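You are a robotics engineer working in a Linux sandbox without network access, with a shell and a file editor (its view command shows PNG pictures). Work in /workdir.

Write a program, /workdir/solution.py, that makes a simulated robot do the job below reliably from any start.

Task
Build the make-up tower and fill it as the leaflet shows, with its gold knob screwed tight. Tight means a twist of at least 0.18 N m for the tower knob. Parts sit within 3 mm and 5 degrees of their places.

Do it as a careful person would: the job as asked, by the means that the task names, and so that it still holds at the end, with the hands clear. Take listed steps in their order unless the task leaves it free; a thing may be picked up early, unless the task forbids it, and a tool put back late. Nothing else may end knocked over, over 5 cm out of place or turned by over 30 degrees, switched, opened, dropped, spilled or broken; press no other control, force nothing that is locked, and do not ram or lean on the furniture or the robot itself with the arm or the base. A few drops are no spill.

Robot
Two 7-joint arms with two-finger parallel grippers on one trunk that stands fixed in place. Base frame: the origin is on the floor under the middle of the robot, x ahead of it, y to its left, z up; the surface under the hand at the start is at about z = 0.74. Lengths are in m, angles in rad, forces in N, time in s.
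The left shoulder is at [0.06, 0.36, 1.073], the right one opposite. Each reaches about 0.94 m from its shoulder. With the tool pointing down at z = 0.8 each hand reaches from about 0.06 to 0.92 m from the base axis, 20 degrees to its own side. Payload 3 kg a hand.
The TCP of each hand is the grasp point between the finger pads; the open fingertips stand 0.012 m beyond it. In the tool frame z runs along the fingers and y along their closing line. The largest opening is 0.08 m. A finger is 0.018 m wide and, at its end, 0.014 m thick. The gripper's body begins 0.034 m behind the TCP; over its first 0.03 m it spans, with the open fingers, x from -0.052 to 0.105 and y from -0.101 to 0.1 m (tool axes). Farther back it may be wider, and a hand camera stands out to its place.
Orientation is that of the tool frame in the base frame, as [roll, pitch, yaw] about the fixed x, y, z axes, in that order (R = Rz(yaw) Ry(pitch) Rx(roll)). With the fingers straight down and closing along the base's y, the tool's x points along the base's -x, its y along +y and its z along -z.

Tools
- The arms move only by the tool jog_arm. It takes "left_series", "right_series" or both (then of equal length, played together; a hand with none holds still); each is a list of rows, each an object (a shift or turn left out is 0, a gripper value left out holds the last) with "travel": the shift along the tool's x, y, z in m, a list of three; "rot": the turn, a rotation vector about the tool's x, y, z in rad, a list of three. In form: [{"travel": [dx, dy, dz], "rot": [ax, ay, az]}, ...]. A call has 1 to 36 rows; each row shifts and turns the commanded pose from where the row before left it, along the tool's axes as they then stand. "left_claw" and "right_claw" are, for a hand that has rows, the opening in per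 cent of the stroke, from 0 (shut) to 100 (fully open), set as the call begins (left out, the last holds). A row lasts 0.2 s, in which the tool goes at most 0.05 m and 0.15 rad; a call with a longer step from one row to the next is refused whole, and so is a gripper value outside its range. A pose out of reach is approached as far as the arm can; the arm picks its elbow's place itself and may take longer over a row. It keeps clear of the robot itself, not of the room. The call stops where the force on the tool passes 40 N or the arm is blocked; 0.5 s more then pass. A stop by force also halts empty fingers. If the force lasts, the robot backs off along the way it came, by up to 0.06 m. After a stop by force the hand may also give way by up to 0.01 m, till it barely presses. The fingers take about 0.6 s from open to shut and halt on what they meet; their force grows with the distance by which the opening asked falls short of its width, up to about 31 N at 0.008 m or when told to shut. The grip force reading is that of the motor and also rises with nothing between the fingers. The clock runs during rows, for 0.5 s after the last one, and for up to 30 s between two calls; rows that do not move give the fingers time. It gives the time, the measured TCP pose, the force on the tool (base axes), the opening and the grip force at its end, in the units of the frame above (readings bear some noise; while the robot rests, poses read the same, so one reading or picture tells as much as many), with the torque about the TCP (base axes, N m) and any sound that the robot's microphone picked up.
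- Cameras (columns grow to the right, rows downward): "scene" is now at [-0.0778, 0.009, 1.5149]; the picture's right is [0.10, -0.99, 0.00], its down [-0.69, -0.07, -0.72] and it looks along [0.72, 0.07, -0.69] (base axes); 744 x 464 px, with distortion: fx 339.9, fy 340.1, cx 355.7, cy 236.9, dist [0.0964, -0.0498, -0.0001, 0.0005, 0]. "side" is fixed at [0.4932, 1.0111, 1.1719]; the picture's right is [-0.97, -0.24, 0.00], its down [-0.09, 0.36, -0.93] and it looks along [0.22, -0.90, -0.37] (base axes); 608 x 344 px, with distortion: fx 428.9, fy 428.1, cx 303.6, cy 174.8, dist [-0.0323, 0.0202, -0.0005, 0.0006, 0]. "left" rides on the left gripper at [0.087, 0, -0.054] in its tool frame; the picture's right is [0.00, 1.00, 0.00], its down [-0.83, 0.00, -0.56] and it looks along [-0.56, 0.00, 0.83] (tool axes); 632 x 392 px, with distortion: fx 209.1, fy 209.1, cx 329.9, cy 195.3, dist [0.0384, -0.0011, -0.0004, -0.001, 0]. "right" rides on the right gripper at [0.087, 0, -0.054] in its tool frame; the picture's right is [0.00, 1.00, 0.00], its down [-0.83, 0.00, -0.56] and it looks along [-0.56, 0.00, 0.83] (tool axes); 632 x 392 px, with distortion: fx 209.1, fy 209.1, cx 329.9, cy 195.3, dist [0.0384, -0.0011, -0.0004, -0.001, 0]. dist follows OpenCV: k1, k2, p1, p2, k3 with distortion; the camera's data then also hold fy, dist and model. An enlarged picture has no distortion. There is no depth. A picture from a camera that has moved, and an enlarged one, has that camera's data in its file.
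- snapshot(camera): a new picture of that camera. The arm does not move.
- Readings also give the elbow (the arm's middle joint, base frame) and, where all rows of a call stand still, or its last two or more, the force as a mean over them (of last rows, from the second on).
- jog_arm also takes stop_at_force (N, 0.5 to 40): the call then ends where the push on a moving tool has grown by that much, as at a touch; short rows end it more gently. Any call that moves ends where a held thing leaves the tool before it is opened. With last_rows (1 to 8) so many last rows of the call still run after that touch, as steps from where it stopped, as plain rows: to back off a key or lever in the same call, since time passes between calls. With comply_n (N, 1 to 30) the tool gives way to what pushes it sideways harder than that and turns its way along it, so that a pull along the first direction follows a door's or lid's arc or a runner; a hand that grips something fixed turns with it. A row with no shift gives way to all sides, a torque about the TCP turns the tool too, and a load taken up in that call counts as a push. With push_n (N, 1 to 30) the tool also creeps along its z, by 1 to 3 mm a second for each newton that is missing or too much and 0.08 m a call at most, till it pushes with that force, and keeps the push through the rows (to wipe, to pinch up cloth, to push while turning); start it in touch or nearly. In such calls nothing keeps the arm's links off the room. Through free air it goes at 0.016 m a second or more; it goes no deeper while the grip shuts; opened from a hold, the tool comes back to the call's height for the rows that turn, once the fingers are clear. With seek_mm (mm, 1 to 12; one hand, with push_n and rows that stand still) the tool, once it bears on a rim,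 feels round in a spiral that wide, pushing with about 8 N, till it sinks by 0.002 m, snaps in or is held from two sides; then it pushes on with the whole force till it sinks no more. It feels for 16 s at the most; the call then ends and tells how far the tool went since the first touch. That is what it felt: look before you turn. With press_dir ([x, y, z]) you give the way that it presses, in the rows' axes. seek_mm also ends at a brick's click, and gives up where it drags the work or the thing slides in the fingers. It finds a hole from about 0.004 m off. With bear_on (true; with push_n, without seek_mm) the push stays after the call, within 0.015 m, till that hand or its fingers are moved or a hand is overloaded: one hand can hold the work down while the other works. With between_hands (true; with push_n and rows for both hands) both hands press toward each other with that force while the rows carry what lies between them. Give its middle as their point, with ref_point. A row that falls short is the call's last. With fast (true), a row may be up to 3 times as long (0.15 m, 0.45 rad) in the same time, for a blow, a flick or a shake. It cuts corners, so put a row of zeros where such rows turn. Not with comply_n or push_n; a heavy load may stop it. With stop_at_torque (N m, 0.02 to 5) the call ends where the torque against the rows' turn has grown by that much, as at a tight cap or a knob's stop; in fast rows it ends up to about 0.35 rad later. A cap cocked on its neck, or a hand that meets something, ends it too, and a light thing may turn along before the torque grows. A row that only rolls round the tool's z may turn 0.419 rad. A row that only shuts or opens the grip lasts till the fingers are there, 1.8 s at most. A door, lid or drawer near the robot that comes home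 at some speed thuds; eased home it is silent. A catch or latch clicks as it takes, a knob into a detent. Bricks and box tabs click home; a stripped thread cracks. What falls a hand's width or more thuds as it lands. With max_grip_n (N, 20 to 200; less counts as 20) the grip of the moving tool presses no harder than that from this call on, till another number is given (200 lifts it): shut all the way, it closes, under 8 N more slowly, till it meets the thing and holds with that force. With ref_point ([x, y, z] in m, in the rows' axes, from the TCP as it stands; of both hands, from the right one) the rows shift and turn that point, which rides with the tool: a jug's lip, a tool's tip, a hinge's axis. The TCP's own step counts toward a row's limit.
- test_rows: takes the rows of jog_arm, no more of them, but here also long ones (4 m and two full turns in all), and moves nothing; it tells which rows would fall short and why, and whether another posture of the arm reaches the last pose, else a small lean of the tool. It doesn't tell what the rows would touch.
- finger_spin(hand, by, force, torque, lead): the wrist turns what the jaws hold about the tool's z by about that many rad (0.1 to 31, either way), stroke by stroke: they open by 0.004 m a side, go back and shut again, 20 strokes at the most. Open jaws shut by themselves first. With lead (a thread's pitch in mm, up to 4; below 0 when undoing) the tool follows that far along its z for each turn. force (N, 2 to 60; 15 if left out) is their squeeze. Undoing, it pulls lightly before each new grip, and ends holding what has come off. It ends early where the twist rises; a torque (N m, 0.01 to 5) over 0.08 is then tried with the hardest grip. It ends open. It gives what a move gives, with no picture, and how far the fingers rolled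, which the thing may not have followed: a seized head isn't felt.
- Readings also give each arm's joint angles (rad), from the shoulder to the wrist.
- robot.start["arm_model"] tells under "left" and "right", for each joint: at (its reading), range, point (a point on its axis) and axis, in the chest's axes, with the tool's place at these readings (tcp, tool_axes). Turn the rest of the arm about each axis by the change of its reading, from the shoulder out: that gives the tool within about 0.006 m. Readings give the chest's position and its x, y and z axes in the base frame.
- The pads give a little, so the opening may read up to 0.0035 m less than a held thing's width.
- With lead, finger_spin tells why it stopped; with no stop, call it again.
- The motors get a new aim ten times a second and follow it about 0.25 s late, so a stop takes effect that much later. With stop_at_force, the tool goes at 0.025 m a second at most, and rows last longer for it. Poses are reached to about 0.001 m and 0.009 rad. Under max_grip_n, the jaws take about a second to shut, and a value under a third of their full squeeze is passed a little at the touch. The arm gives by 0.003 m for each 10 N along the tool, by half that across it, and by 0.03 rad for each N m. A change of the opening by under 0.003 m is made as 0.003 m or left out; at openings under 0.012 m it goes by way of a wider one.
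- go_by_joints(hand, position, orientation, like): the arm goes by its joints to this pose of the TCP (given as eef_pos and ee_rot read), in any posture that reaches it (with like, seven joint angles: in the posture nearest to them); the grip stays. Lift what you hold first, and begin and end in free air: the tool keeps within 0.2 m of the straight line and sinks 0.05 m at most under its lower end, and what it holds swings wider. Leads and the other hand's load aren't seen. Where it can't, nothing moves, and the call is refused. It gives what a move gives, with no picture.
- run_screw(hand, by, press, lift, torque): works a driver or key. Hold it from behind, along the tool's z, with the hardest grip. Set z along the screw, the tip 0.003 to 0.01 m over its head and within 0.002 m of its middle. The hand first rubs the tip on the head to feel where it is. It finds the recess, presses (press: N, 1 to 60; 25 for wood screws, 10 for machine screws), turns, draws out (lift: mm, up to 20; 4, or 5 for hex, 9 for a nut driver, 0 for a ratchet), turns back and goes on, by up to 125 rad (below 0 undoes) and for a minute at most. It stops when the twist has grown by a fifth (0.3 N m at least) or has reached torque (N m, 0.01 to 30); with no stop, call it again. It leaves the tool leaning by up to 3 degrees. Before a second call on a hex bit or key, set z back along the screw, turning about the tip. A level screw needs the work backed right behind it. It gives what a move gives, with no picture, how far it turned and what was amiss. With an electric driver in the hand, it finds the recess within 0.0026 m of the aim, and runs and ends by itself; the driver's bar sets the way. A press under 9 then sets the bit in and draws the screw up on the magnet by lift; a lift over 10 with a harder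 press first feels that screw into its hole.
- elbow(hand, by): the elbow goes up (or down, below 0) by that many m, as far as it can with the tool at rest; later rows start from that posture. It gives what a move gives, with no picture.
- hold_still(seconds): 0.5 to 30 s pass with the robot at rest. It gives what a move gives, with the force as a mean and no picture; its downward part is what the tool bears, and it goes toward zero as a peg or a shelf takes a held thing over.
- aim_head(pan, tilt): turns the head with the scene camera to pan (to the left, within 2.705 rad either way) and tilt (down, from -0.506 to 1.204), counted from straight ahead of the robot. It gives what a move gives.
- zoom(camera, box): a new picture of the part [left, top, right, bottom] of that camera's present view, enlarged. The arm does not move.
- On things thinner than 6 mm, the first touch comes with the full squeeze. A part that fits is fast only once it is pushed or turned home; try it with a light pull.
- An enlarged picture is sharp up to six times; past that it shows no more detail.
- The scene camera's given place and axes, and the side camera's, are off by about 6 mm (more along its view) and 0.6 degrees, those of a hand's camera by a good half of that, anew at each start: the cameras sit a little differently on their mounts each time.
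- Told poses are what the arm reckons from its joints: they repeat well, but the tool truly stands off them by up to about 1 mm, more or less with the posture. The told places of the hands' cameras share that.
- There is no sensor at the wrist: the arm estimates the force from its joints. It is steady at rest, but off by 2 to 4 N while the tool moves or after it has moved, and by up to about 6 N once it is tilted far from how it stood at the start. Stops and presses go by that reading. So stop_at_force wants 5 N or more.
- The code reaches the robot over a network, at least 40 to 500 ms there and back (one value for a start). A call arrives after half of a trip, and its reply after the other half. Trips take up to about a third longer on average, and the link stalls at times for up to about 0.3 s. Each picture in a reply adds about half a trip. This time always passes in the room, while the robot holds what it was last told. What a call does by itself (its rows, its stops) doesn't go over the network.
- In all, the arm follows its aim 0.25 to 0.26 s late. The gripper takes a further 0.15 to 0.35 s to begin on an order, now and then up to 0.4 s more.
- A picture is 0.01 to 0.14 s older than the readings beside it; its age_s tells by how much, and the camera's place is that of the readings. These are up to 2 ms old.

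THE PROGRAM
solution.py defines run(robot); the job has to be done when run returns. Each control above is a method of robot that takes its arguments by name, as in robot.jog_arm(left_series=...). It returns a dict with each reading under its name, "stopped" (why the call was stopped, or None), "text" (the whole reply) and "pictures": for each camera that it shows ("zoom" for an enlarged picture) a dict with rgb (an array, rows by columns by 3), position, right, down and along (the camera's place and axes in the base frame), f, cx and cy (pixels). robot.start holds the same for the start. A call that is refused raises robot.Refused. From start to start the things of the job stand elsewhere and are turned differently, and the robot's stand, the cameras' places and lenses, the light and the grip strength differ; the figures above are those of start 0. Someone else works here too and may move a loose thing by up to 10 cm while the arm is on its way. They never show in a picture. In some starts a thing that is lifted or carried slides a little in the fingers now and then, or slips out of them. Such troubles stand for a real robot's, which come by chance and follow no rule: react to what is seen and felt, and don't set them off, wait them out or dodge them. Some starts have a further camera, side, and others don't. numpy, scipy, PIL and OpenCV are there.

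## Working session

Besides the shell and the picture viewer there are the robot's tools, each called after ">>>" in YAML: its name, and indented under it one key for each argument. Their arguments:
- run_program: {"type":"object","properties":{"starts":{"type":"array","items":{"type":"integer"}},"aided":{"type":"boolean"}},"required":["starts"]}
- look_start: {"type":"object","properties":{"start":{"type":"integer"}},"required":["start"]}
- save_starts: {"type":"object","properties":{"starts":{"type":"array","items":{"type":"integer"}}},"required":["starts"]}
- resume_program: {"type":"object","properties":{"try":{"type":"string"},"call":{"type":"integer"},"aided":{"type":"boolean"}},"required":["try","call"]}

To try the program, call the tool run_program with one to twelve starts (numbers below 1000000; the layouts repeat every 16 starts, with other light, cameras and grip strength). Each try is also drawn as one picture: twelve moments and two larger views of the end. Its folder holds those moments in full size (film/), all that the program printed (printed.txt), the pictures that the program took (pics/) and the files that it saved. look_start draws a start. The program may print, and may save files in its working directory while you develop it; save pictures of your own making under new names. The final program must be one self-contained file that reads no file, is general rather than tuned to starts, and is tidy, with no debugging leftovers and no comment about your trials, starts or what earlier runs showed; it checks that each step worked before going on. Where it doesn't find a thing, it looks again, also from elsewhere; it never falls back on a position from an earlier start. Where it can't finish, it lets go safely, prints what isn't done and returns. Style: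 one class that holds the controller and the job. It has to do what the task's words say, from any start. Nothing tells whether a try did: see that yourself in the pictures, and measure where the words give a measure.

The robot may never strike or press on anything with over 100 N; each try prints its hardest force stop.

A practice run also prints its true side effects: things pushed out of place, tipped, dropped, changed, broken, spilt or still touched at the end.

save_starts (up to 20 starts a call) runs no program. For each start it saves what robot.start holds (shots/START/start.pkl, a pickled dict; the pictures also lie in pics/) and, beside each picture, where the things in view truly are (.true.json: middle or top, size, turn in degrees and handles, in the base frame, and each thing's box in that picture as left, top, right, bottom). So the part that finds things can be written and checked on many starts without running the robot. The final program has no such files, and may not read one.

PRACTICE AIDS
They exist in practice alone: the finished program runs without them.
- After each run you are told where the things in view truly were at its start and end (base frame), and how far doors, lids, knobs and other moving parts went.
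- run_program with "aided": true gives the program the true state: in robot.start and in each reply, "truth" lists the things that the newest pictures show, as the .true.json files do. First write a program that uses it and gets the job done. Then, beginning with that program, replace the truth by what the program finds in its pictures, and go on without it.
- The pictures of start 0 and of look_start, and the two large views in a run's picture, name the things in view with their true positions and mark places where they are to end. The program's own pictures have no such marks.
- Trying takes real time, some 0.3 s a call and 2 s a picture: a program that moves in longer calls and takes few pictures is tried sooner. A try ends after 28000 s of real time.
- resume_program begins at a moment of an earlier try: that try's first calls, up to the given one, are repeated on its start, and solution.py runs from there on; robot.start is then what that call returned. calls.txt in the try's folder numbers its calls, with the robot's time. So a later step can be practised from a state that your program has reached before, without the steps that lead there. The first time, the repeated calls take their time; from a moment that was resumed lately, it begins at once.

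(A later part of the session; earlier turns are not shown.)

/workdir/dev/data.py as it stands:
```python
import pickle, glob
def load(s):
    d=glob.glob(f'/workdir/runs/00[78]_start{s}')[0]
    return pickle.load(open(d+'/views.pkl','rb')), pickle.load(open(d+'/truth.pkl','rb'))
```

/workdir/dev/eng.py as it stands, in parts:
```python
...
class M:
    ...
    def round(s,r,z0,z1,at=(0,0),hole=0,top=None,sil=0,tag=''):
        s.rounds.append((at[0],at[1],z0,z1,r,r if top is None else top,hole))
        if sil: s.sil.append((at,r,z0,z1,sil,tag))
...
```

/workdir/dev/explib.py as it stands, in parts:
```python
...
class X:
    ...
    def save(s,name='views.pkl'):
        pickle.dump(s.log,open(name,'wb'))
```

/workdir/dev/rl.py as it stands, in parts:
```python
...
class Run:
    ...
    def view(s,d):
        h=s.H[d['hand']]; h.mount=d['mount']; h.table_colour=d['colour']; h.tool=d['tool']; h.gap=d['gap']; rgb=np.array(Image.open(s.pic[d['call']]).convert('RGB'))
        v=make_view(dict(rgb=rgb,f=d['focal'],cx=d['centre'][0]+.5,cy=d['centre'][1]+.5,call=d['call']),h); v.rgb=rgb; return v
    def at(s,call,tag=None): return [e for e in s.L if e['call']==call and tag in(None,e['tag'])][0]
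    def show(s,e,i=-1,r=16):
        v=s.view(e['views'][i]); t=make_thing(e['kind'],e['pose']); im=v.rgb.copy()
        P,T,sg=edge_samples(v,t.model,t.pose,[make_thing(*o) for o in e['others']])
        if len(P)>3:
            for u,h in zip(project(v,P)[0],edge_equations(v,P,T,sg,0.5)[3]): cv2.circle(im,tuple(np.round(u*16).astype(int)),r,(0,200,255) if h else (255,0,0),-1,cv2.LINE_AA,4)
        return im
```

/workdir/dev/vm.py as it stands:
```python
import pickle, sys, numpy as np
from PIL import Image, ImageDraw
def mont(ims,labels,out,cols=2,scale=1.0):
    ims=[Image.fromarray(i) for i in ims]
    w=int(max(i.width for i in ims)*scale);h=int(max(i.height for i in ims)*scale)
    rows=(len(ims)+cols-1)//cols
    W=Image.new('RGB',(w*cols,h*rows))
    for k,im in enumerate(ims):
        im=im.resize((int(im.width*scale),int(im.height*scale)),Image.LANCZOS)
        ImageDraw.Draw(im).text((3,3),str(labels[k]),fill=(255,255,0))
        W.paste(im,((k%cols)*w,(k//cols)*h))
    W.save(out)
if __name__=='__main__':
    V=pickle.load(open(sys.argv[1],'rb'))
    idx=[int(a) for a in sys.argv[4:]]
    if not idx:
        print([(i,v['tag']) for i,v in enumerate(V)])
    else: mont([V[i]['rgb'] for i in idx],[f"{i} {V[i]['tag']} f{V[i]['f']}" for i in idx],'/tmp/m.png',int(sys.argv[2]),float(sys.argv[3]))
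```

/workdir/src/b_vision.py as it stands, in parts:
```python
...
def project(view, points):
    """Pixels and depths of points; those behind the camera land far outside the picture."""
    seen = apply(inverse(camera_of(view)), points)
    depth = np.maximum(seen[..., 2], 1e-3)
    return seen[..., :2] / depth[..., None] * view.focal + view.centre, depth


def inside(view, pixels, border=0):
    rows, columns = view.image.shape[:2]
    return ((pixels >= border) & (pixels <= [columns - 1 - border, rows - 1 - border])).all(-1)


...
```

```bash
cd /workdir && sed -n 400,770p src/d_job.py
```

```text
        movable = [other for other in self.loose if other is not thing and other.kind not in ('rack', 'divider')]
        movable.sort(key=lambda other: min(distance(other.pose, pose) for pose in [thing.pose, *goals]))
        for count in range(1, 5):
            plan = self.plan(thing, goals, ignored=movable[:count])
            if plan.cost < np.inf:
                points = [arm_points(plan.hand, pose @ plan.grip, plan.hold.points) for pose in (plan.take, plan.put)]
                return [other for other in movable[:count] if clearance(np.vstack(points), uprights([other])) < 2.5]
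        return []

    def table_room(self):
        """For each cell of the map, how far it is from the table's edge and from foreign things."""
        cells = np.pad(self.free_cells, 1).astype(np.uint8)
        return cv2.distanceTransform(cells, cv2.DIST_L2, 5)[1:-1, 1:-1].ravel() * MAP_STEP

    def free_spots(self, thing, keep_clear=()):
        """Poses on the table, the nearest first, where a thing can stand well apart from all else."""
        margin = 120 if has_fallen(thing) and thing.model.radius < 40 else 70
        spots = MAP_CELLS[self.table_room() > thing.model.radius + margin - 25]
        gaps = sideways_gaps(spots, np.vstack([self.walls(thing), *keep_clear])).min(1) - thing.model.radius
        spots, gaps = spots[gaps > 25], gaps[gaps > 25]
        farness = self.distances_from_shoulders(spots).min(0)
        costs = np.linalg.norm(spots - thing.pose[:3, 3], axis=1) + 5 * np.maximum(0, margin - gaps) + 5 * np.maximum(0, farness - 740)
        return [pose_of(spots[i]) for i in best_apart(spots, -costs, 40, 4)]

    def choose_work_place(self, base):
        """Where both hands reach all of the tower and the least has to be put aside. Gives that too."""
        spots = MAP_CELLS[self.table_room() > base.model.radius + 10]
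        others = self.things(base)
        gaps = np.array([sideways_gaps(spots, uprights([thing])).min(1) for thing in others]) - base.model.radius
        farness = self.distances_from_shoulders(spots).max(0)
        trouble = np.array([{'rack': 1000, 'large tier': 3}.get(thing.kind, 1) for thing in others])
        costs = np.maximum(0, farness - 715) / 22 + trouble @ (gaps < 22) + 0.004 * np.maximum(0, 60 - gaps).sum(0)
        best = costs.argmin()
        return pose_of(spots[best]), [thing for thing, gap in zip(others, gaps[:, best]) if gap < 22]

    # -------------------------------------------------------------- taking and placing

    def side_views(self, hand, thing, tool):
        """A view from beside this tool pose, if from there the thing shows only its edge."""
        if not shows_edge_only(thing, hand.hold):
            return []
        sides = [tool @ pose_of((0, aside, 0)) for aside in (-70, 70)]
        self.travel(hand, max(sides, key=lambda side: spare_reach(hand, side)), hand.hold.opening)
        return [self.look_at(hand, thing)]

    def pick(self, plan):
        """Takes a thing as planned and measures how it sits in the fingers."""
        hand, thing, grip = plan.hand, plan.thing, plan.grip
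        DEV.plan(self, plan)  #DEV
        thing.pose, hand.hold, opening = plan.take, plan.hold, plan.hold.opening
        self.tried_takes.append((hand, thing.pose @ grip))
        self.make_way_for(hand)
        views = self.side_views(hand, thing, thing.pose @ grip)
        self.travel(hand, thing.pose @ grip, opening)
        self.check_surroundings(hand, thing.pose[:3, 3])
        self.refit(thing, [*views, self.look_at(hand, thing)], STANDING)
        self.lower(hand, shifted(thing.pose @ grip, UP * 2 * has_fallen(thing)))
        self.refit(thing, [*views, self.look_at(hand, thing)], STANDING_STILL, (3, 2, 1.2, 0.7, 0.5))
        if has_fallen(thing):
            self.move(hand, [shifted(thing.pose @ grip, -UP * 1.5)], 2, stop_at_force=8)
        elif distance(hand.tool, thing.pose @ grip) > 1:
            self.move(hand, [thing.pose @ grip], 5)
        self.set_opening(hand, 0, max_grip_n=plan.hold.squeeze)
        if not -3.8 < hand.gap - plan.hold.width < 1.5:
            raise Setback(f'the fingers did not close on the {thing.kind}')
        self.loose.remove(thing)
        hand.part, hand.grip = thing, centred(plan.hold, inverse(hand.tool) @ thing.pose)

    def follow_grip(self, hand, view):
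        """Allows for any slide of the held part in the fingers, and tells whether the view bears its pose out.
        They flatten a pot a little. A divider that is held by its faces shows only its edge, which tells too little."""
        part, others = hand.part, self.things()
        part.pose = hand.tool @ hand.grip
        pose = hand.tool @ np.diag([1, 0.96 if part.kind == 'pot' else 1, 1, 1]) @ hand.grip
        frame = pose_of(hand.tool[:3, 3], about_z(heading(hand.tool)))
        freedom = np.array(HELD) * [1, 1, 1, 1, 1, part.model.period > 0]
        fit = fit_edges(part.model, pose, [view], others, freedom, (1.2, 0.7, 0.5), frame)
        DEV.fit(self, 'grip', Record(**{**vars(part), 'pose': pose}), [view], fit, frame)  #DEV
        if shows_edge_only(part, hand.hold) or fit.count < 15 or fit.support > 0.85:
            return True
        starts = [(0, (10, 5, 2, 1.2, 0.7, 0.5, 0.5)), *[(slide, (1.2, 0.7, 0.5)) for slide in np.arange(-4.5, 14, 1.5)]]
        slid = max((fit_edges(part.model, shifted(pose, -UP * slide), [view], others, freedom, reaches, frame)
                    for slide, reaches in starts), key=lambda fit: fit.support)
        DEV.fit(self, 'slid', Record(**{**vars(part), 'pose': pose}), [view], slid, frame)  #DEV
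        if slid.support > max(0.4, fit.support + 0.12):
            hand.grip = inverse(hand.tool) @ slid.pose @ inverse(pose) @ part.pose
            DEV.say('  SLID', part.kind)  #DEV
        return slid.support > 0.4

    def bring(self, hand, goal, hover, guide=None):
        """Brings the held part to hover over its place, which moves with the guide. Gives the place."""
        self.travel(hand, goal @ inverse(hand.grip))
        self.check_surroundings(hand, goal[:3, 3])
        if guide:
            goal = self.follow_tower(guide, goal, self.look_at(hand, guide), STANDING_HIGH)
        self.follow_grip(hand, self.look(hand, apply(hand.tool @ hand.grip, hand.part.model.hull)))
        self.lower(hand, shifted(goal, UP * hover) @ inverse(hand.grip))
        return self.aim(hand, goal, hover, guide)

    def aim(self, hand, goal, hover, guide):
        """Looks at the held part and its place together and lines them up. Gives the place."""
        points = apply(hand.tool @ hand.grip, hand.part.model.hull)
        if guide:
            edges = apply(guide.pose, guide.model.edges[:, :3])
            points = np.vstack([points, edges[np.linalg.norm((edges - goal[:3, 3])[:, :2], axis=1) < hand.part.model.radius + 45]])
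        view = self.look(hand, points)
        if not self.follow_grip(hand, view) and guide:
            raise Setback(f'the {hand.part.kind} does not sit in the fingers as it should')
        if guide:
            goal = self.follow_tower(guide, goal, view, STANDING_STILL, (2, 1.2, 0.7, 0.5))
        self.move(hand, [shifted(goal, UP * hover) @ inverse(hand.grip)], 5)
        return goal

    def press(self, hand, goal, beyond=5.0, force=10):
        """Lowers the held part till it bears. Gives how far it then stands above its place."""
        self.move(hand, [shifted(goal, -UP * beyond) @ inverse(hand.grip)], 2, stop_at_force=force)
        proud = (hand.tool @ hand.grip)[2, 3] - goal[2, 3]
        DEV.press(self, hand, goal)  #DEV
        if hand.tool[2, 3] > hand.aim[2, 3] + 1:
            self.move(hand, [shifted(hand.aim, UP * (hand.tool - hand.aim)[2, 3])])
        return proud

    def release(self, hand):
        """Lets go of the held part, which counts as loose until it is seen in its place."""
        part = hand.part
        part.pose = hand.tool @ hand.grip
        hand.part = None
        self.set_opening(hand, hand.hold.opening)
        self.loose.append(part)
        return part

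    def put_on_table(self, hand, goal):
        self.bring(hand, goal, 14 if shows_edge_only(hand.part, hand.hold) else 5)
        self.press(hand, goal, 15)
        part = self.release(hand)
        self.travel(hand, hand.aim)
        if lean(goal) > 0.5:
            raise Setback(f'the {part.kind} has yet to be stood up')
        part.pose = on_table(part.pose)
        self.refit(part, [self.look_at(hand, part)], STANDING)

    def put_in_tower(self, hand, goal, step):
        """Pushes the held part home, lets go of it and checks how it sits."""
        guide = self.part(step.parent)
        if step.kind != 'knob' or distance(hand.part.pose, goal) > step.proud:
            goal = self.push_home(hand, self.bring(hand, goal, step.hover, guide), step, guide)
        if step.kind == 'knob':
            self.screw_tight(hand)
        part = self.release(hand)
        self.travel(hand, hand.aim)
        part.pose = goal
        self.refit(part, [self.look_at(hand, part), *self.side_views(hand, part, hand.aim)], SEATED, (2, 1.2, 0.7, 0.5))
        if not sits_at(part, goal):
            raise Setback(f'the {step.kind} does not sit in its place')
        if 'tier' not in step.kind:
            part.pose = goal
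        self.join(part, guide)

    def push_home(self, hand, goal, step, guide):
        """Tries a few times to push the held part into its place. One that keeps stopping
        part of the way in is home as well, but has slid in the fingers."""
        for tries_left in (2, 1, 0):
            if self.press(hand, goal, step.beyond) < (step.proud if tries_left else max(step.proud, step.depth - 3)):
                return goal
            self.move(hand, [shifted(goal, UP * step.hover) @ inverse(hand.grip)], 10)
            goal = self.aim(hand, goal, step.hover, guide)
        raise Setback(f'the {step.kind} does not go into its place')

    def join(self, part, parent):
        """Counts a loose part as a part of the tower."""
        self.loose.remove(part)
        self.tower.append(part)
        part.parent, self.tried_takes = parent, []

    def screw_tight(self, hand):
        """Screws the held knob down until it takes the torque."""
        for _ in range(5):
            self.note(self.robot.finger_spin(hand=hand.name, by=25, force=25, torque=KNOB_TORQUE, lead=KNOB_PITCH))
            hand.aim = hand.tool
            DEV.say('spin', hand.tool[:3, 3], hand.gap, self.reply['text'][self.reply['text'].find('fingers rolled'):].replace(chr(10),' | '))  #DEV
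            if self.reply['stopped']:
                break
        if 'torque' not in (self.reply['stopped'] or ''):
            self.release(hand)
            raise Setback('the knob does not come tight')

    def measure_tower(self):
        """Fits the base and the tiers anew, from several sides. Gives the views."""
        points = np.vstack([apply(part.pose, part.model.hull) for part in self.tower])
        views = self.circle_round(self.free_hand_near(points.mean(0)), points, tall=True)
        for kind in ('base', 'large tier', 'small tier'):
            self.refit(self.part(kind), views, TWISTED, (2, 2, 1.2, 0.7, 0.5), np.linspace(-0.14, 0.14, 9))
        DEV.say('NOTE twists', np.degrees(self.twists()), 'base', self.part('base').pose[:3, 3], np.degrees(heading(self.part('base').pose)))  #DEV
        return views

    def twists(self):
        """How far each tier is turned against the base."""
        return np.array([wrap(heading(self.part(kind).pose) - heading(self.part('base').pose), QUARTER)
                         for kind in ('large tier', 'small tier')])

    def square_tiers(self):
        """Tightening the knob turns the tiers within the play of their pegs; this turns them back by the top post."""
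        tier = self.part('small tier')
        for _ in range(3):
            self.measure_tower()
            if np.abs(self.twists()).max() < 0.035:
                break
            plan = self.plan(tier, [tier.pose])
            if plan.cost == np.inf:
                break
            hand = plan.hand
            self.make_way_for(hand)
            self.travel(hand, plan.take @ plan.grip, plan.hold.opening)
            self.lower(hand, plan.take @ plan.grip)
            self.set_opening(hand, 0, max_grip_n=plan.hold.squeeze)
            turn_back = plan.take @ pose_of(rotation=about_z(-self.twists().mean())) @ inverse(plan.take)
            self.jog(hand, between(hand, hand.aim, turn_back @ hand.aim, [0.25, 0.5, 0.75, 1]))
            self.set_opening(hand, plan.hold.opening)
            self.move_thing(self.part('large tier'), turn_back @ self.part('large tier').pose)
        self.tiers_are_square = True

    # -------------------------------------------------------------- the leaflet's steps

    def put_aside(self, thing, keep_clear=()):
        """Stands a thing on a free spot within easy reach. Tells whether there was a way to."""
        plan = self.plan(thing, self.free_spots(thing, keep_clear), fetching=True)
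        if plan.cost < np.inf:
            self.carry_to_table(plan)
        return plan.cost < np.inf

    def carry_to_table(self, plan):
        self.pick(plan)
        self.put_on_table(plan.hand, plan.put)

    def put_down(self, hand):
        """Sets the held part down on a free spot, from where it is taken anew."""
        part, grip, walls = hand.part, inverse(hand.grip), self.walls()
        part.pose = hand.tool @ hand.grip
        ways = [Record(goal=goal, cost=cost + awkwardness(hand, goal @ grip, hand.hold.points, walls))
                for cost, goals in settings_down(part, hand.hold, grip, self.free_spots(part)) for goal in goals]
        if all(way.cost == np.inf for way in ways):
            raise Setback(f'there is no room to set the {part.kind} down')
        self.make_way_for(hand)
        self.put_on_table(hand, min(ways, key=lambda way: way.cost).goal)

    def prepare(self, things, goals, fetching=False):
        """A plan that takes one of the things to one of the goals; first moves what makes that impossible."""
        for _ in range(4):
            plan = min((self.plan(thing, goals, fetching) for thing in things), key=lambda plan: plan.cost)
            if plan.cost < np.inf:
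                return plan
            keep_clear = [np.array([[*pose[:2, 3], *pose[:2, 3], 130, TABLE_Z] for pose in (things[0].pose, *goals)])]
            if not any(self.put_aside(thing, keep_clear) for thing in [*self.in_the_way_of(things[0], goals), things[0]]):
                if not any(self.put_aside(thing, keep_clear) for thing in self.in_the_way_of(things[0], self.free_spots(things[0]))):
                    break
        raise Setback(f'there is no way to take the {things[0].kind} to its place')

    def set_base(self):
        """Clears a work place and stands the base there."""
        base = self.loose_of('base')[0]
        place, in_the_way = self.choose_work_place(base)
        DEV.say('work place', place[:3, 3], [thing.kind for thing in in_the_way])  #DEV
        for thing in in_the_way:
            self.carry_to_table(self.prepare([thing], self.free_spots(thing, [uprights([make_thing('base', place)])]), fetching=True))
        self.carry_to_table(self.prepare([base], [place]))
        self.join(base, None)

    def loose_of(self, kind):
        things = [thing for thing in self.loose if thing.kind == kind]
        if not things:
            raise Setback(f'no {kind} is to be seen')
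        return things

    def open_places(self, step):
        places = [self.part(step.parent).pose @ place for place in step.places]
        return [place for place in places if not any(part.kind == step.kind and distance(part.pose, place) < 20 for part in self.tower)]

    def add(self, step):
        """Brings one more part of a step into the tower, or first stands up one that has fallen."""
        things, places = self.loose_of(step.kind), self.open_places(step)
        seated = [thing for thing, place in product(things, places) if step.kind != 'knob' and sits_at(thing, place)]
        fallen = [thing for thing in things if has_fallen(thing)]
        if seated:
            self.join(seated[0], self.part(step.parent))
        elif fallen:
            self.carry_to_table(self.prepare(fallen[:1], self.free_spots(fallen[0])))
        else:
            on_tower = [thing for thing in things if distance(thing.pose, self.tower[0].pose) < 200 and thing.pose[2, 3] > TABLE_Z + 10]
            plan = self.prepare(on_tower or things, places)
            self.pick(plan)
            self.put_in_tower(plan.hand, plan.put, step)

    def inspect(self):
        """Checks that the finished tower shows all its parts, and takes those that it does not for loose again."""
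        views = self.measure_tower()
        DEV.say('NOTE inspect', ' '.join(f'{part.kind[:3]}{100 * colour_match(part, views, self.things(part)):.0f}' for part in self.tower))  #DEV
        for part in self.tower:
            if COUNTS[part.kind] > 1 and colour_match(part, views, self.things(part)) < -0.42:
                self.tower.remove(part)
                self.loose.append(part)
                raise Setback(f'a {part.kind} has left its place')

    def work(self):
        if not all(hand.calibrated for hand in self.hands):
            self.calibrate()
        self.survey()
        for hand in self.hands:
            if hand.part:
                self.put_down(hand)
        if not self.tower:
            self.set_base()
        for step in STEPS:
            while self.open_places(step):
                self.add(step)
            if step.kind == 'knob' and not self.tiers_are_square:
                self.square_tiers()
        self.inspect()

    def draw_back(self):
        """Opens the empty hands and lifts them clear of what they were about."""
        for hand in self.hands:
            if hand.hold and not hand.part:
                self.set_opening(hand, max(hand.hold.opening, min(hand.gap + 6, FULL_OPENING)))
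                self.move(hand, [shifted(hand.aim, UP * np.clip(1040 - hand.aim[2, 3], 0, 100))], 25)
                hand.hold = None
        self.rest()

    def attempt(self, action):
        """Tells whether an action went through; prints what kept it from that."""
        try:
            action()
        except (Setback, self.robot.Refused) as setback:
            print(f'Setback: {setback}.')
            DEV.setback(self, setback)  #DEV
            return False
        return True

    def leave(self):
        """Sets down whatever is still held and parks the hands."""
        for hand in self.hands:
            if hand.part and not self.attempt(lambda: self.put_down(hand)) and hand.part:
                self.release(hand)
        self.attempt(self.draw_back)
        for hand in self.hands:
            self.attempt(lambda: self.go_to_station(hand, PARKED))

    def report(self):
        lacking = {kind: COUNTS[kind] - sum(part.kind == kind for part in self.tower) for kind in HOLDS}
        faults = [f'{count} x {kind} not in place' for kind, count in lacking.items() if count]
        if not faults and np.abs(self.twists()).max() > np.radians(5):
            faults.append('the tiers are turned against the base')
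        print('Not done: ' + ', '.join(faults) + '.' if faults else 'The tower is built and filled, and its knob is tight.')

    def build(self):
        setbacks, most_parts = 0, 0
        while setbacks < MOST_SETBACKS_IN_A_ROW and not self.attempt(self.work):
            self.attempt(self.draw_back)
            setbacks = 1 if len(self.tower) > most_parts else setbacks + 1
            most_parts = max(most_parts, len(self.tower))
        self.leave()
        self.report()


def run(robot):
    DEV.begin(robot)  #DEV
    TowerBuilder(robot).build()
```

```bash
cd /workdir && cat dev/devlog.py dev/drops.py dev/dg.py dev/sub.py dev/rl.py dev/t23.py dev/t10.py dev/t12.py dev/t13.py
```

```text
import pickle, time, atexit
class Dev:
    def __init__(s): s.log=[]; s.t=0; s.n=0; s.calls=0; s.stop=True; s.lines=[]
    def begin(s,robot):
        np.set_printoptions(suppress=True,linewidth=200,precision=2)
        s.f=open('log.txt','w'); s.pk=open('fits.pkl','wb'); s.t0=time.time()
        for name in ('jog_arm','zoom','hold_still','finger_spin','test_rows','elbow'):
            def wrapped(fn=getattr(robot,name),**kw):
                s.calls+=1; r=fn(**kw); s.t=r.get('time',s.t) or s.t
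                if 'zoom' in r.get('pictures',{}): r['pictures']['zoom']['call']=s.calls
                return r
            setattr(robot,name,wrapped)
    def say(s,*a):
        print(f'[{s.calls} {s.t:.0f}'+(f' real {time.time()-s.t0:.0f}]' if a[0]=='PICK' else ']'),*[f'{x:.2f}' if isinstance(x,float) else x for x in a],file=s.f); s.f.flush()
    def dump(s,**d): pickle.dump(dict(d,call=s.calls),s.pk); s.pk.flush()
    def view(s,v): return dict(hand=v.hand.name,tool=v.tool,gap=v.gap,mount=v.hand.mount,focal=v.focal,centre=v.centre,call=v.call,colour=v.hand.table_colour)
    def jog(s,b,hand,goal,n,opt):
        e=inverse(goal)@hand.tool
        s.say('  jog',hand.name[0],n,goal[:3,3].round(),'err',(hand.tool-goal)[:3,3],(1000*vector_of(e[:3,:3])).round(),'F',np.array(b.reply[hand.name+'_force']),'gap',hand.gap,{k[-4:]:round(v,1) for k,v in opt.items()},b.reply['stopped'] or '')
        if 'blocked' in b.reply['text'] or 'out of reach' in b.reply['text']: s.say('NOTE',b.reply['text'].replace(chr(10),' | '))
    def elbow(s,b,hand,tag): s.say('  elbow',tag,hand.name[0],hand.elbow.round(),np.array(b.reply[hand.name+'_joint angles']),(hand.tool-hand.aim)[:3,3],b.reply['stopped'] or '')
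    def fit(s,b,tag,thing,views,fit,frame=None):
        R=(frame if frame is not None else pose_of(rotation=about_z(heading(views[-1].tool))))[:3,:3]
        s.say(' ',tag,thing.kind,'d',(fit.pose-thing.pose)[:3,3]@R,(1000*vector_of(fit.pose[:3,:3]@thing.pose[:3,:3].T)@R).round(),'z',fit.pose[2,3],'sup',float(fit.support),fit.count)
        s.dump(tag=tag,kind=thing.kind,before=thing.pose,pose=fit.pose,support=fit.support,views=[s.view(v) for v in views],others=[(t.kind,t.pose) for t in b.in_sight(thing)])
    def around(s,thing,score):
        if score<0.15: s.say('  around',thing.kind,thing.pose[:2,3].round(),float(score))
    def adopt(s,kind,fits,likely,last):
        if likely:
            b=max(likely,key=lambda f:f.colour+f.support); s.lines.append(f'{kind[:3]}{b.colour*100:.0f}/{b.support*100:.0f}'); fits=[f for f in fits if f is not b]
        if fits and (last or not likely):
            b=max(fits,key=lambda f:f.colour+f.support); s.lines.append(f'({"" if likely else kind[:3]}{b.colour*100:.0f}/{b.support*100:.0f})')
    def survey(s,b,views):
        s.say('survey',' '.join(s.lines),'missing',{k:b.missing(k) for k in COUNTS if b.missing(k)}); s.lines=[]
        s.dump(tag='survey',views=[s.view(v) for v in views],loose=[(t.kind,t.pose) for t in b.loose],tower=[(t.kind,t.pose) for t in b.tower])
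    def fallen(s,b,kind,spot,views,fit):
        s.say('NOTE fallen',kind,spot.round(),'->',fit.pose[:3,3].round(1),'axis',fit.pose[:3,2],'col',float(fit.colour),'sup',float(fit.support),fit.count)
        s.dump(tag='fallen',kind=kind,spot=spot,pose=fit.pose,views=[s.view(v) for v in views],others=[(t.kind,t.pose) for t in b.in_sight()])
    def map(s,b,table,foreign): s.dump(tag='map',table=table,foreign=foreign)
    def plan(s,b,p):
        s.say('PICK',p.thing.kind,p.hand.name,p.take[:3,3].round(),'->',p.put[:3,3].round(),'h',p.hold.height,p.hold.flat,'leans',float(lean(p.take)),float(lean(p.put)),'tools',float(lean(p.take@p.grip@np.diag([1,-1,-1,1]))),float(lean(p.put@p.grip@np.diag([1,-1,-1,1]))),'cost',float(p.cost),'tilt',float(np.arccos(np.clip(-p.grip[2,2],-1,1))),'yaws',float(heading(p.take@p.grip)),float(heading(p.put@p.grip)))
    def press(s,b,hand,goal):
        now=hand.tool@hand.grip; R=about_z(heading(hand.tool))
        s.say(' PRESS',hand.part.kind,(now-goal)[:3,3]@R,(1000*vector_of(now[:3,:3]@goal[:3,:3].T)@R).round(),'F',np.array(b.reply[hand.name+'_force'])@R)
    def setback(s,b,e):
        s.say('SETBACK',e); s.dump(tag='state',loose=[(t.kind,t.pose) for t in b.loose],tower=[(t.kind,t.pose) for t in b.tower],foreign=b.foreign,free=b.free_cells,hands=[(h.tool,h.part and h.part.kind,h.grip) for h in b.hands]); s.n+=1
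        if s.n>DEV_SETBACKS: globals()['MOST_SETBACKS_IN_A_ROW']=0
DEV=Dev(); DEV_SETBACKS=15
_make_view=make_view
def make_view(picture,hand):
    v=_make_view(picture,hand); v.call=picture.get('call'); return v
# dev only: lets parts go in mid air
_bring=TowerBuilder.bring
def _dropping(self,hand,goal,hover,guide=None):
    if not hasattr(self,'rng'):
        self.rng=np.random.default_rng(int(abs(self.robot.start['left_eef_pos'][0])*1e4)+int(self.robot.start['pictures']['left']['rgb'].sum())+DROP_SEED)
        self.drop_at={k:self.rng.integers(COUNTS[k]) for k in DROP_KINDS}
    kind=hand.part.kind
    if (guide or kind=='base') and self.drop_at.get(kind)==sum(p.kind==kind for p in self.tower):
        del self.drop_at[kind]
        share=self.rng.uniform(0.75,1) if self.rng.random()<DROP_OVER else self.rng.uniform(0,0.3)
        mid=between(hand,hand.aim,goal@inverse(hand.grip),[share])[0]
        self.travel(hand,mid); self.move(hand,[shifted(hand.aim,UP*self.rng.uniform(0,25))])
        DEV.say('NOTE DROP',kind,(hand.tool@hand.grip)[:3,3].round())
        hand.part=None
        self.jog(hand,paced(hand,[hand.aim,shifted(hand.aim,[*self.rng.uniform(-25,25,2),40])],8),hand.hold.opening+6)
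        raise Setback(f'the {kind} has slipped out of the fingers')
    return _bring(self,hand,goal,hover,guide)
TowerBuilder.bring=_dropping
DROP_SEED=0; DROP_OVER=0.0; DROP_KINDS=list(HOLDS)
import sys,glob,re
W=int(sys.argv[2]) if len(sys.argv)>2 else 0
for d in sorted(glob.glob(f'/workdir/runs/{sys.argv[1]}*')):
    L=open(d+'/log.txt').read().splitlines(); out=[]; last=None
    for i,l in enumerate(L):
        c=l[1:].split()[0] if l.startswith('[') else ''
        if ' PICK ' in l:
            m=re.search(r'PICK (\w+)( tier)? (\w).*leans (\S+) (\S+) tools (\S+) (\S+)',l); a,b,t,u=map(float,m.groups()[3:])
            out.append(f' {m[1][:3]}{m[3].upper()}'+(f'{{{a:.1f}>{b:.1f},{t:.1f}>{u:.1f}}}' if a>.1 else f'~{t:.1f}' if t>.05 else ''))
        elif ' PRESS ' in l:
            z=float(re.search(r'PRESS [a-z ]+\[([^\]]*)\]',l)[1].split()[2]); out.append(f'({z:.1f})' if abs(z)>1.2 else '.')
        elif 'SLID' in l: out.append(f'<SLID@{c}>')
        elif 'SETBACK' in l:
            s=l[l.index('SETBACK')+8:][:50]
            out.append(f'\n  !{c} {s}' if s!=last else f' !{c}'); last=s
        elif 'NOTE fallen' in l: m=re.search(r'fallen ([a-z ]+) \[.*-> \[(.*?)\] axis \[(.*?)\] col (\S+) sup (\S+)',l); out.append(f' [F{c} {m[1][:3]} '+','.join(f'{float(x):.0f}' for x in m[2].split())+f' z{float(m[3].split()[2]):.1f} {m[4]}/{m[5]}]')
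        elif 'NOTE DROP' in l: out.append(' DROP@'+','.join(f'{float(x):.0f}' for x in re.search(r'DROP [a-z ]+\[(.*?)\]',l)[1].split()))
        elif 'NOTE twists' in l: out.append(' tw'+re.sub(' +',' ',re.search(r'twists (\[.*?\])',l)[1]))
        elif 'NOTE inspect' in l: out.append(' min '+min(l.split()[4:],key=lambda s:int(s[3:])))
        elif '] spin' in l: out.append(' sp'+re.search(r'rolled: (\d+)',l)[1])
    print(d.split('/')[-1][4:],''.join(out))
def sub(p,a,b,n=1):
    s=open(p).read(); assert a in s,(p,a); open(p,'w').write(s.replace(a,b,n))
def cut(p,a,b,new):
    s=open(p).read(); i=s.index(a); j=s.index(b,i) if b else len(s); open(p,'w').write(s[:i]+new+s[j:])
A,B,C,D=[f'/workdir/src/{f}.py' for f in ('a_shapes','b_vision','c_room','d_job')]
exec(open('/workdir/dev/off.py').read())
import glob,json,os
from PIL import Image
class Run:
    def __init__(s,name):
        s.d=glob.glob(f'/workdir/runs/{name}')[0]; s.L=[]; f=open(s.d+'/fits.pkl','rb')
        while True:
            try: s.L.append(pickle.load(f))
            except Exception: break
        calls=[l.split() for l in open(s.d+'/calls.txt')]; z=[int(c[0]) for c in calls if c and c[0].isdigit() and 'zoom' in c]
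        pics=sorted(glob.glob(s.d+'/pics/*_zoom.png'),key=lambda p:int(os.path.basename(p).split('_')[0])); s.pic=dict(zip(z,pics)); s.H=newhands()
    def view(s,d):
        h=s.H[d['hand']]; h.mount=d['mount']; h.table_colour=d['colour']; h.tool=d['tool']; h.gap=d['gap']; rgb=np.array(Image.open(s.pic[d['call']]).convert('RGB'))
        v=make_view(dict(rgb=rgb,f=d['focal'],cx=d['centre'][0]+.5,cy=d['centre'][1]+.5,call=d['call']),h); v.rgb=rgb; return v
    def at(s,call,tag=None): return [e for e in s.L if e['call']==call and tag in(None,e['tag'])][0]
    def show(s,e,i=-1,r=16):
        v=s.view(e['views'][i]); t=make_thing(e['kind'],e['pose']); im=v.rgb.copy()
        P,T,sg=edge_samples(v,t.model,t.pose,[make_thing(*o) for o in e['others']])
        if len(P)>3:
            for u,h in zip(project(v,P)[0],edge_equations(v,P,T,sg,0.5)[3]): cv2.circle(im,tuple(np.round(u*16).astype(int)),r,(0,200,255) if h else (255,0,0),-1,cv2.LINE_AA,4)
        return im
exec(open('/workdir/dev/rl.py').read())
import sys
ims=[]
for spec in sys.argv[1:]:
    name,rest=spec.split(':'); r=Run(name)
    for c in rest.split(','):
        c,*vs=c.split('/'); e=[e for e in r.L if e['call']==int(c) and 'kind' in e][0]
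        for i in map(int,vs or [-1]):
            im=r.show(e,i); s=min(420/im.shape[1],300/im.shape[0]); im=cv2.resize(im,None,fx=s,fy=s,interpolation=cv2.INTER_AREA); im=np.pad(im,((0,301-im.shape[0]),(0,421-im.shape[1]),(0,0)))
            cv2.putText(im,f'{name[9:]}:{c} {e["tag"]}',(2,14),0,0.5,(255,255,0)); ims.append(im)
while len(ims)%3: ims.append(0*ims[0])
Image.fromarray(np.vstack([np.hstack(ims[i:i+3]) for i in range(0,len(ims),3)])).save('/workdir/pics/t23.png')
exec(open('/workdir/dev/rl.py').read())
def state(name,i=-1):
    r=Run(name); e=[e for e in r.L if e['tag']=='state'][i]; b=fake(r.H)
    b.loose=[make_thing(*t) for t in e['loose']]; b.tower=[make_thing(*t) for t in e['tower']]; b.foreign=e['foreign']; b.free_cells=e['free']
    return r,b
if __name__=='__main__':
  for name,kind,i in (('016_start7','lipstick',-1),('016_start6','pot',-1),('015_start3','divider',0)):
    try: r,b=state(name,i)
    except Exception as ex: print(name,ex); continue
    print(name)
    for t in b.tower: print('  ',t.kind,t.pose[:3,3],round(np.degrees(heading(t.pose)),1),round(lean(t.pose),3))
    step=[s for s in STEPS if s.kind==kind][0]; goals=b.open_places(step); th=b.loose_of(kind)[0]; walls=b.walls(th); hold=HOLDS[kind]; pts=hand_points(hold.opening)
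    print('loose',[(t.kind,t.pose[:3,3].round()) for t in b.loose])
    for g in goals:
        best=[]
        for hand in b.hands:
            for tilt in TILTS[:7]:
                for grip in grips_of(th.model,hold,tilt):
                    for turn in turns_of(th.model):
                        tool=g@turn@grip
                        best.append((round(min(clearance(arm_points(hand,tool,pts),walls),99),1),round(spare_reach(hand,tool)),round(wrist_roll(hand,tool),1),hand.name,tilt,round(heading(tool),2)))
        print(g[:3,3],sorted(best)[::-1][:3])
__name__='x'
exec(open('/workdir/dev/t10.py').read())
r,b=state('016_start7'); b.foreign=b.foreign[(b.foreign[:,0]>950)|(abs(b.foreign[:,1])>590)]
DEV.calls=0
def lying(kind,xy,yaw,ang=QUARTER):
    R=about_z(yaw)@rotation_of([ang,0,0]); m=MODELS[kind]; return make_thing(kind,pose_of((*xy,TABLE_Z-(m.hull@R[2]).min()),R))
b.loose=[]
for kind,ang in [('lipstick',QUARTER),('bottle',QUARTER),('pot',QUARTER),('knob',QUARTER),('column',QUARTER),('divider',QUARTER),('pot',np.pi),('knob',np.pi)]:
  for yaw in (-1.5,0.2,1.5)[:3 if ang<2 else 1]:
    t=lying(kind,(720,-200),yaw,ang); b.loose=[t]; t0=time.time(); p=b.plan(t,b.free_spots(t))
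    print(kind,yaw,round(time.time()-t0,1),end=' ')
    if p.cost<np.inf: DEV.plan(b,p)
    else: print('none')
__name__='x'
exec(open('/workdir/dev/t10.py').read())
r,b=state('016_start7',0); e=[e for e in r.L if e['tag']=='survey' and e['call']>475][3]; views=[r.view(d) for d in e['views']]
for p in b.tower: p.parent=None
b.survey_views=views; DEV.dump=lambda **d:None; DEV.view=lambda v:None
t=time.time(); rem,b.loose=b.loose,[]; b.find_tower(views); print(time.time()-t); b.find_standing(views,rem); DEV.survey(b,views); print(time.time()-t)
class Stop(Exception): pass
def cr(hand,points): print('circle',hand.name,points.mean(0)); return views
b.circle_round=cr
b.find_fallen('lipstick',views); print(time.time()-t)
```

```bash
cd /workdir && cp -r src bak/src_021 && cat dev/off.py && python dev/dg.py 021 && ls runs/021_start0 runs/021_start0/film | head -40
```

```text
exec(open('/workdir/dev/lib.py').read())
exec(compile(open('/workdir/src/d_job.py').read(),'d_job','exec'))
exec(open('/workdir/dev/devlog.py').read())
DEV.f=sys.stdout; DEV.t0=time.time(); DEV.dump=lambda **d:None
def fake(H):
    b=TowerBuilder.__new__(TowerBuilder); b.hands=list(H.values())
    for h in b.hands: h.part=None
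    b.tried_takes=[]; b.loose=[]; b.tower=[]; b.foreign=np.zeros((0,6)); return b
def mapimg(table,foreign,things):
    im=np.zeros((*MAP_SHAPE,3),np.uint8); im[table]=(90,140,90); im[foreign]=(255,60,60); im=cv2.resize(im,None,fx=2,fy=2,interpolation=0)
    for t in things:
        for w in uprights([t]):
            p=lambda x,y:(int((y+800)/2.5),int((x-450)/2.5)); cv2.line(im,p(*w[:2]),p(*w[2:4]),(255,255,255),max(1,int(w[4]/1.25)))
    return im[::-1,::-1].copy()
start0  potL. lipR. basL DROP@778,112,854
  !102 the base has slipped out of the fingers basL. potL. potL DROP@709,320,872
  !170 the pot has slipped out of the fingers potL
  !188 the pot is not where it was potL. potL. potL~0.4. divL(1.3) divL. divL DROP@646,383,867
  !341 the divider has slipped out of the fingers divL
  !359 the divider is not where it was divL. divL !406 divL
  !428 the fingers did not close on the divider divL
  !446 the divider is not where it was divL !464 divL !482 divL !500 divL~0.8
  !522 the fingers did not close on the divider divL~0.8 !545 divL~0.4
  !563 the divider is not where it was divL~0.8
  !585 the fingers did not close on the divider
start1  potL. basR DROP@750,-58,858
  !79 the base has slipped out of the fingers basR
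  !99 the base is not where it was basR. potL. potL. potL. potL~0.2 DROP@764,63,862
  !213 the pot has slipped out of the fingers potL. divL. divL. divL DROP@645,262,878
  !320 the divider has slipped out of the fingers divL. divL
  !367 the divider is not where it was divL !385 divL !403 divL !421 divL !439 divL !457 divL !475 divL !493 divL !511 divL !529
start2  potL. basL DROP@745,49,873
  !81 the base has slipped out of the fingers basL. potL DROP@657,212,856
  !125 the pot has slipped out of the fingers potL. potL. potL. potL. divL DROP@657,438,855
  !244 the divider has slipped out of the fingers
  !254 there is no way to take the divider to its place !258 divL(1.3) !291 !301 !305 !309 !313 !317 !331 !338 !342 !346
start3  potL. botR. basR DROP@765,-67,864
  !101 the base has slipped out of the fingers basR. potR. potL. potL. potL DROP@607,214,859
  !217 the pot has slipped out of the fingers potL. divL DROP@675,256,879
  !268 the divider has slipped out of the fingers divL.
  !308 there is no way to take the divider to its place [F362 div 674,282,760 z0.4 0.85/0.31] [F374 div 696,265,788 z-0.3 0.88/0.26] [F386 div 692,225,754 z0.0 0.64/0.40] !386 divL. divL
  !434 the fingers did not close on the divider
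  !454 there is no way to take the divider to its place !472 !479 !483 !487 !491 !495 !499 !503
runs/021_start0:
calls.txt
film
film.png
fits.pkl
log.txt
pics
printed.txt
solution.py

runs/021_start0/film:
00_0s.png
01_23s.png
02_65s.png
03_120s.png
04_172s.png
05_238s.png
06_342s.png
07_432s.png
08_600s.png
09_740s.png
10_972s.png
11_1077s.png
```

```bash
cd /workdir && cat dev/lib.py | head -60; python - <<'E'
exec(open('/workdir/dev/rl.py').read())
for n in range(4):
    r=Run(f'021_start{n}')
    print(n,[(e['call'],e['tag'],e.get('kind','')) for e in r.L if e['call']>240 and e['tag'] in('survey','fallen','state')][:14])
E
```

```text
import sys, pickle, time
sys.path.insert(0,'/workdir/dev')
for f in ('a_shapes','b_vision','c_room'): exec(compile(open(f'/workdir/src/{f}.py').read(),f,'exec'))
from data import load
from vm import mont
np.set_printoptions(suppress=True,linewidth=170,precision=3)
KIND={'tower base':'base','cream pot':'pot','divider':'divider','tower column':'column','large tier':'large tier','small tier':'small tier','serum bottle':'bottle','black lipstick':'lipstick'}
MOUNT=pose_of((86.4,0,-52.6),np.array([[0,1,0],[-0.8268,0,-0.5625],[-0.5625,0,0.8268]]).T)
def newhands(): return {h:Record(name=h,side=sd,shoulder=np.array([60,360*sd,1073.]),mount=MOUNT,told_mount=MOUNT,table_colour=None) for h,sd in(('left',1),('right',-1))}
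def toolpose(r,h): return pose_of(np.array(r[h+'_eef_pos'])*1000,Rotation.from_euler('xyz',r[h+'_ee_rot']).as_matrix())
def mk(d,H):
    h=d['cam']; H[h].tool=toolpose(d['r'],h); H[h].gap=d['r'][h+'_finger_gap']*1000; v=make_view(d,H[h]); v.rgb=d['rgb']; v.tag=d['tag']; return v
def truth_things(T):
    out=[]
    for t in T:
        k=KIND[t['name']]; c=np.array(t['centre'])*1000
        out.append(Record(kind=k,model=MODELS[k],pose=pose_of([c[0],c[1],748 if k=='divider' else 740],about_z(np.radians(t['yaw'])))))
    return out
def overlay(v,things,fingers=False,r=14):
    im=np.clip(v.image,0,255).astype(np.uint8).copy() if not hasattr(v,'rgb') else v.rgb.copy()
    S=[edge_samples(v,t.model,t.pose,[o for o in things if o is not t]) for t in things]
    if fingers: S.append(finger_edges(v))
    for P,T,s in S:
        if len(P)<4: continue
        hit=edge_equations(v,P,T,s,0.5)[3]
        for u,h in zip(project(v,P)[0],hit): cv2.circle(im,tuple(np.round(u*16).astype(int)),r,(0,200,255) if h else (255,0,0),-1,cv2.LINE_AA,4)
    return im
def setup(s,tags=('survey',)):
    V,T=load(s); H=newhands(); M=pickle.load(open('/workdir/dev/mounts.pkl','rb'))[s]; views=[]
    for h in H:
        H[h].mount=M[h][0]; vs=[mk(d,H) for d in V if d['cam']==h]
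        for v in vs: v.tool=shifted(v.tool,-M[h][1])
        H[h].table_colour=table_colour([v for v in vs if v.tag=='survey']); views+=[v for v in vs if v.tag in tags]
    return H,views,truth_things(T)
def all_rows(view,shape,pose):
    eye=apply(inverse(pose),camera_of(view)[:3,3]); rows=[shape.edges]
    for solid in shape.solids:
        if solid.outline:
            toward=eye[:2]-solid.at; spread=np.arccos(min(1,solid.radius/max(np.hypot(*toward),1e-6)))
            for side in(-spread,spread):
                x,y=solid.at+polar(solid.radius,np.arctan2(toward[1],toward[0])+side); rows.append(line((x,y,solid.z0),(x,y,solid.z1),count=8))
    for *centre, radius in shape.shoulders:
        rows += [line((x, -1.5, z), (x, 1.5, z)) for x, z in grazing_points(np.array(centre), radius, eye[::2])]
    return np.vstack(rows)
_circle=circle
def fitdims(build,dims,obs,sig=1.0,free=(3,3,.2,.001,.001,.05),reaches=(2,1.5,1.2,1,.7,.7,.5,.5),fixed=(),kin=0.15,quiet=False):
    """obs: list of [pose,views,others]"""
    global circle
    def circle(radius,z,at=(0,0),sign=0):
        a=cell_centres(0,TURN,TURN/48); one=np.ones((48,1)); return np.hstack([polar(radius,a)+at,z*one,polar(1,a+QUARTER),0*one,sign*one])
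    names=list(dims); nd=len(names); nv=sum(len(o[1]) for o in obs)
    x0=np.r_[list(dims.values()),np.zeros(6*len(obs)+3*nv)]; x=x0.copy(); S=1/np.r_[[1e-4 if n in fixed else sig for n in names],np.tile(free,len(obs)),np.full(3*nv,kin)]**2
    for reach in reaches:
        mk_=lambda y:build(Record(**dict(zip(names,y)))); m=mk_(x[:nd]); ms=[mk_(x[:nd]+0.01*np.eye(nd)[k]) for k in range(nd)]
        A=np.diag(S); b=-S*(x-x0); j=nd+6*len(obs); hits=[]; out=[]
        for i,(p0,views,others) in enumerate(obs):
            for v in views:
                p=shifted(twisted(p0,x[nd+6*i:nd+6*i+6]),x[j:j+3]); rows=all_rows(v,m,p); P=apply(p,rows[:,:3]); ok=visible(v,P,[(m.solids,p),*in_front(v,m,p,others)])
                if ok.sum()>3:
                    g,off,w,hit=edge_equations(v,P[ok],rows[ok,3:6]@p[:3,:3].T,rows[ok,6],reach); J=np.zeros((ok.sum(),len(x)))
0 [(341, 'state', ''), (351, 'survey', ''), (359, 'state', ''), (369, 'survey', ''), (406, 'state', ''), (416, 'survey', ''), (428, 'state', ''), (438, 'survey', ''), (446, 'state', ''), (456, 'survey', ''), (464, 'state', ''), (474, 'survey', ''), (482, 'state', ''), (492, 'survey', '')]
1 [(320, 'state', ''), (330, 'survey', ''), (367, 'state', ''), (377, 'survey', ''), (385, 'state', ''), (395, 'survey', ''), (403, 'state', ''), (413, 'survey', ''), (421, 'state', ''), (431, 'survey', ''), (439, 'state', ''), (449, 'survey', ''), (457, 'state', ''), (467, 'survey', '')]
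2 [(244, 'state', ''), (254, 'survey', ''), (254, 'state', ''), (258, 'survey', ''), (258, 'state', ''), (262, 'survey', ''), (291, 'state', ''), (301, 'survey', ''), (301, 'state', ''), (305, 'survey', ''), (305, 'state', ''), (309, 'survey', ''), (309, 'state', ''), (313, 'survey', '')]
3 [(268, 'state', ''), (278, 'survey', ''), (308, 'state', ''), (318, 'survey', ''), (328, 'survey', ''), (338, 'survey', ''), (348, 'survey', ''), (362, 'fallen', 'divider'), (374, 'fallen', 'divider'), (386, 'fallen', 'divider'), (386, 'state', ''), (393, 'survey', ''), (434, 'state', ''), (444, 'survey', '')]
```

```bash
cd /workdir && python dev/t23.py 021_start3:362/0/1/2 021_start0:359/0/1 021_start1:367/0 && echo ok
```

```text
ok
```

```bash
cd /workdir && python - <<'E'
exec(open('/workdir/dev/rl.py').read())
ims=[]
for n,c in ((0,351),(1,330),(2,254),(3,278)):
    r=Run(f'021_start{n}'); e=r.at(c,'survey')
    rack=[p for k,p in e['loose'] if k=='rack']
    print(n,[(k,p[:3,3].round()) for k,p in e['loose'] if k in('rack','divider')])
    best=None
    for d in e['views']:
        v=r.view(d); px,dep=project(v,rack[0][:3,3][None])
        if inside(v,px,30)[0] and (best is None or dep[0]<best[2]): best=(v,px[0],dep[0])
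    v,px,dep=best; h=int(130*v.focal/dep); x,y=px.astype(int)
    im=np.pad(v.rgb,((h,h),(h,h),(0,0)))[y:y+2*h,x:x+2*h]; ims.append(cv2.resize(im,(400,400),interpolation=cv2.INTER_CUBIC))
r=Run('021_start3'); e=r.at(362,'fallen')
row=[cv2.resize(r.show(e,i),(400,300),interpolation=cv2.INTER_AREA) for i in range(4)]
Image.fromarray(np.vstack([np.hstack(ims),np.hstack(row)])).save('pics/x.png')
E
```

```text
0 [('rack', array([632., 470., 740.])), ('divider', array([631., 417., 748.])), ('divider', array([586., 377., 740.]))]
1 [('rack', array([651., 317., 739.])), ('divider', array([652., 264., 747.])), ('divider', array([652., 299., 747.]))]
2 [('rack', array([668., 459., 740.])), ('divider', array([681., 408., 748.])), ('divider', array([672., 442., 748.])), ('divider', array([671., 419., 740.])), ('divider', array([661., 451., 740.]))]
3 [('rack', array([681., 288., 740.])), ('divider', array([686., 235., 748.])), ('divider', array([680., 305., 748.])), ('divider', array([683., 270., 748.])), ('divider', array([659., 270., 740.]))]
```

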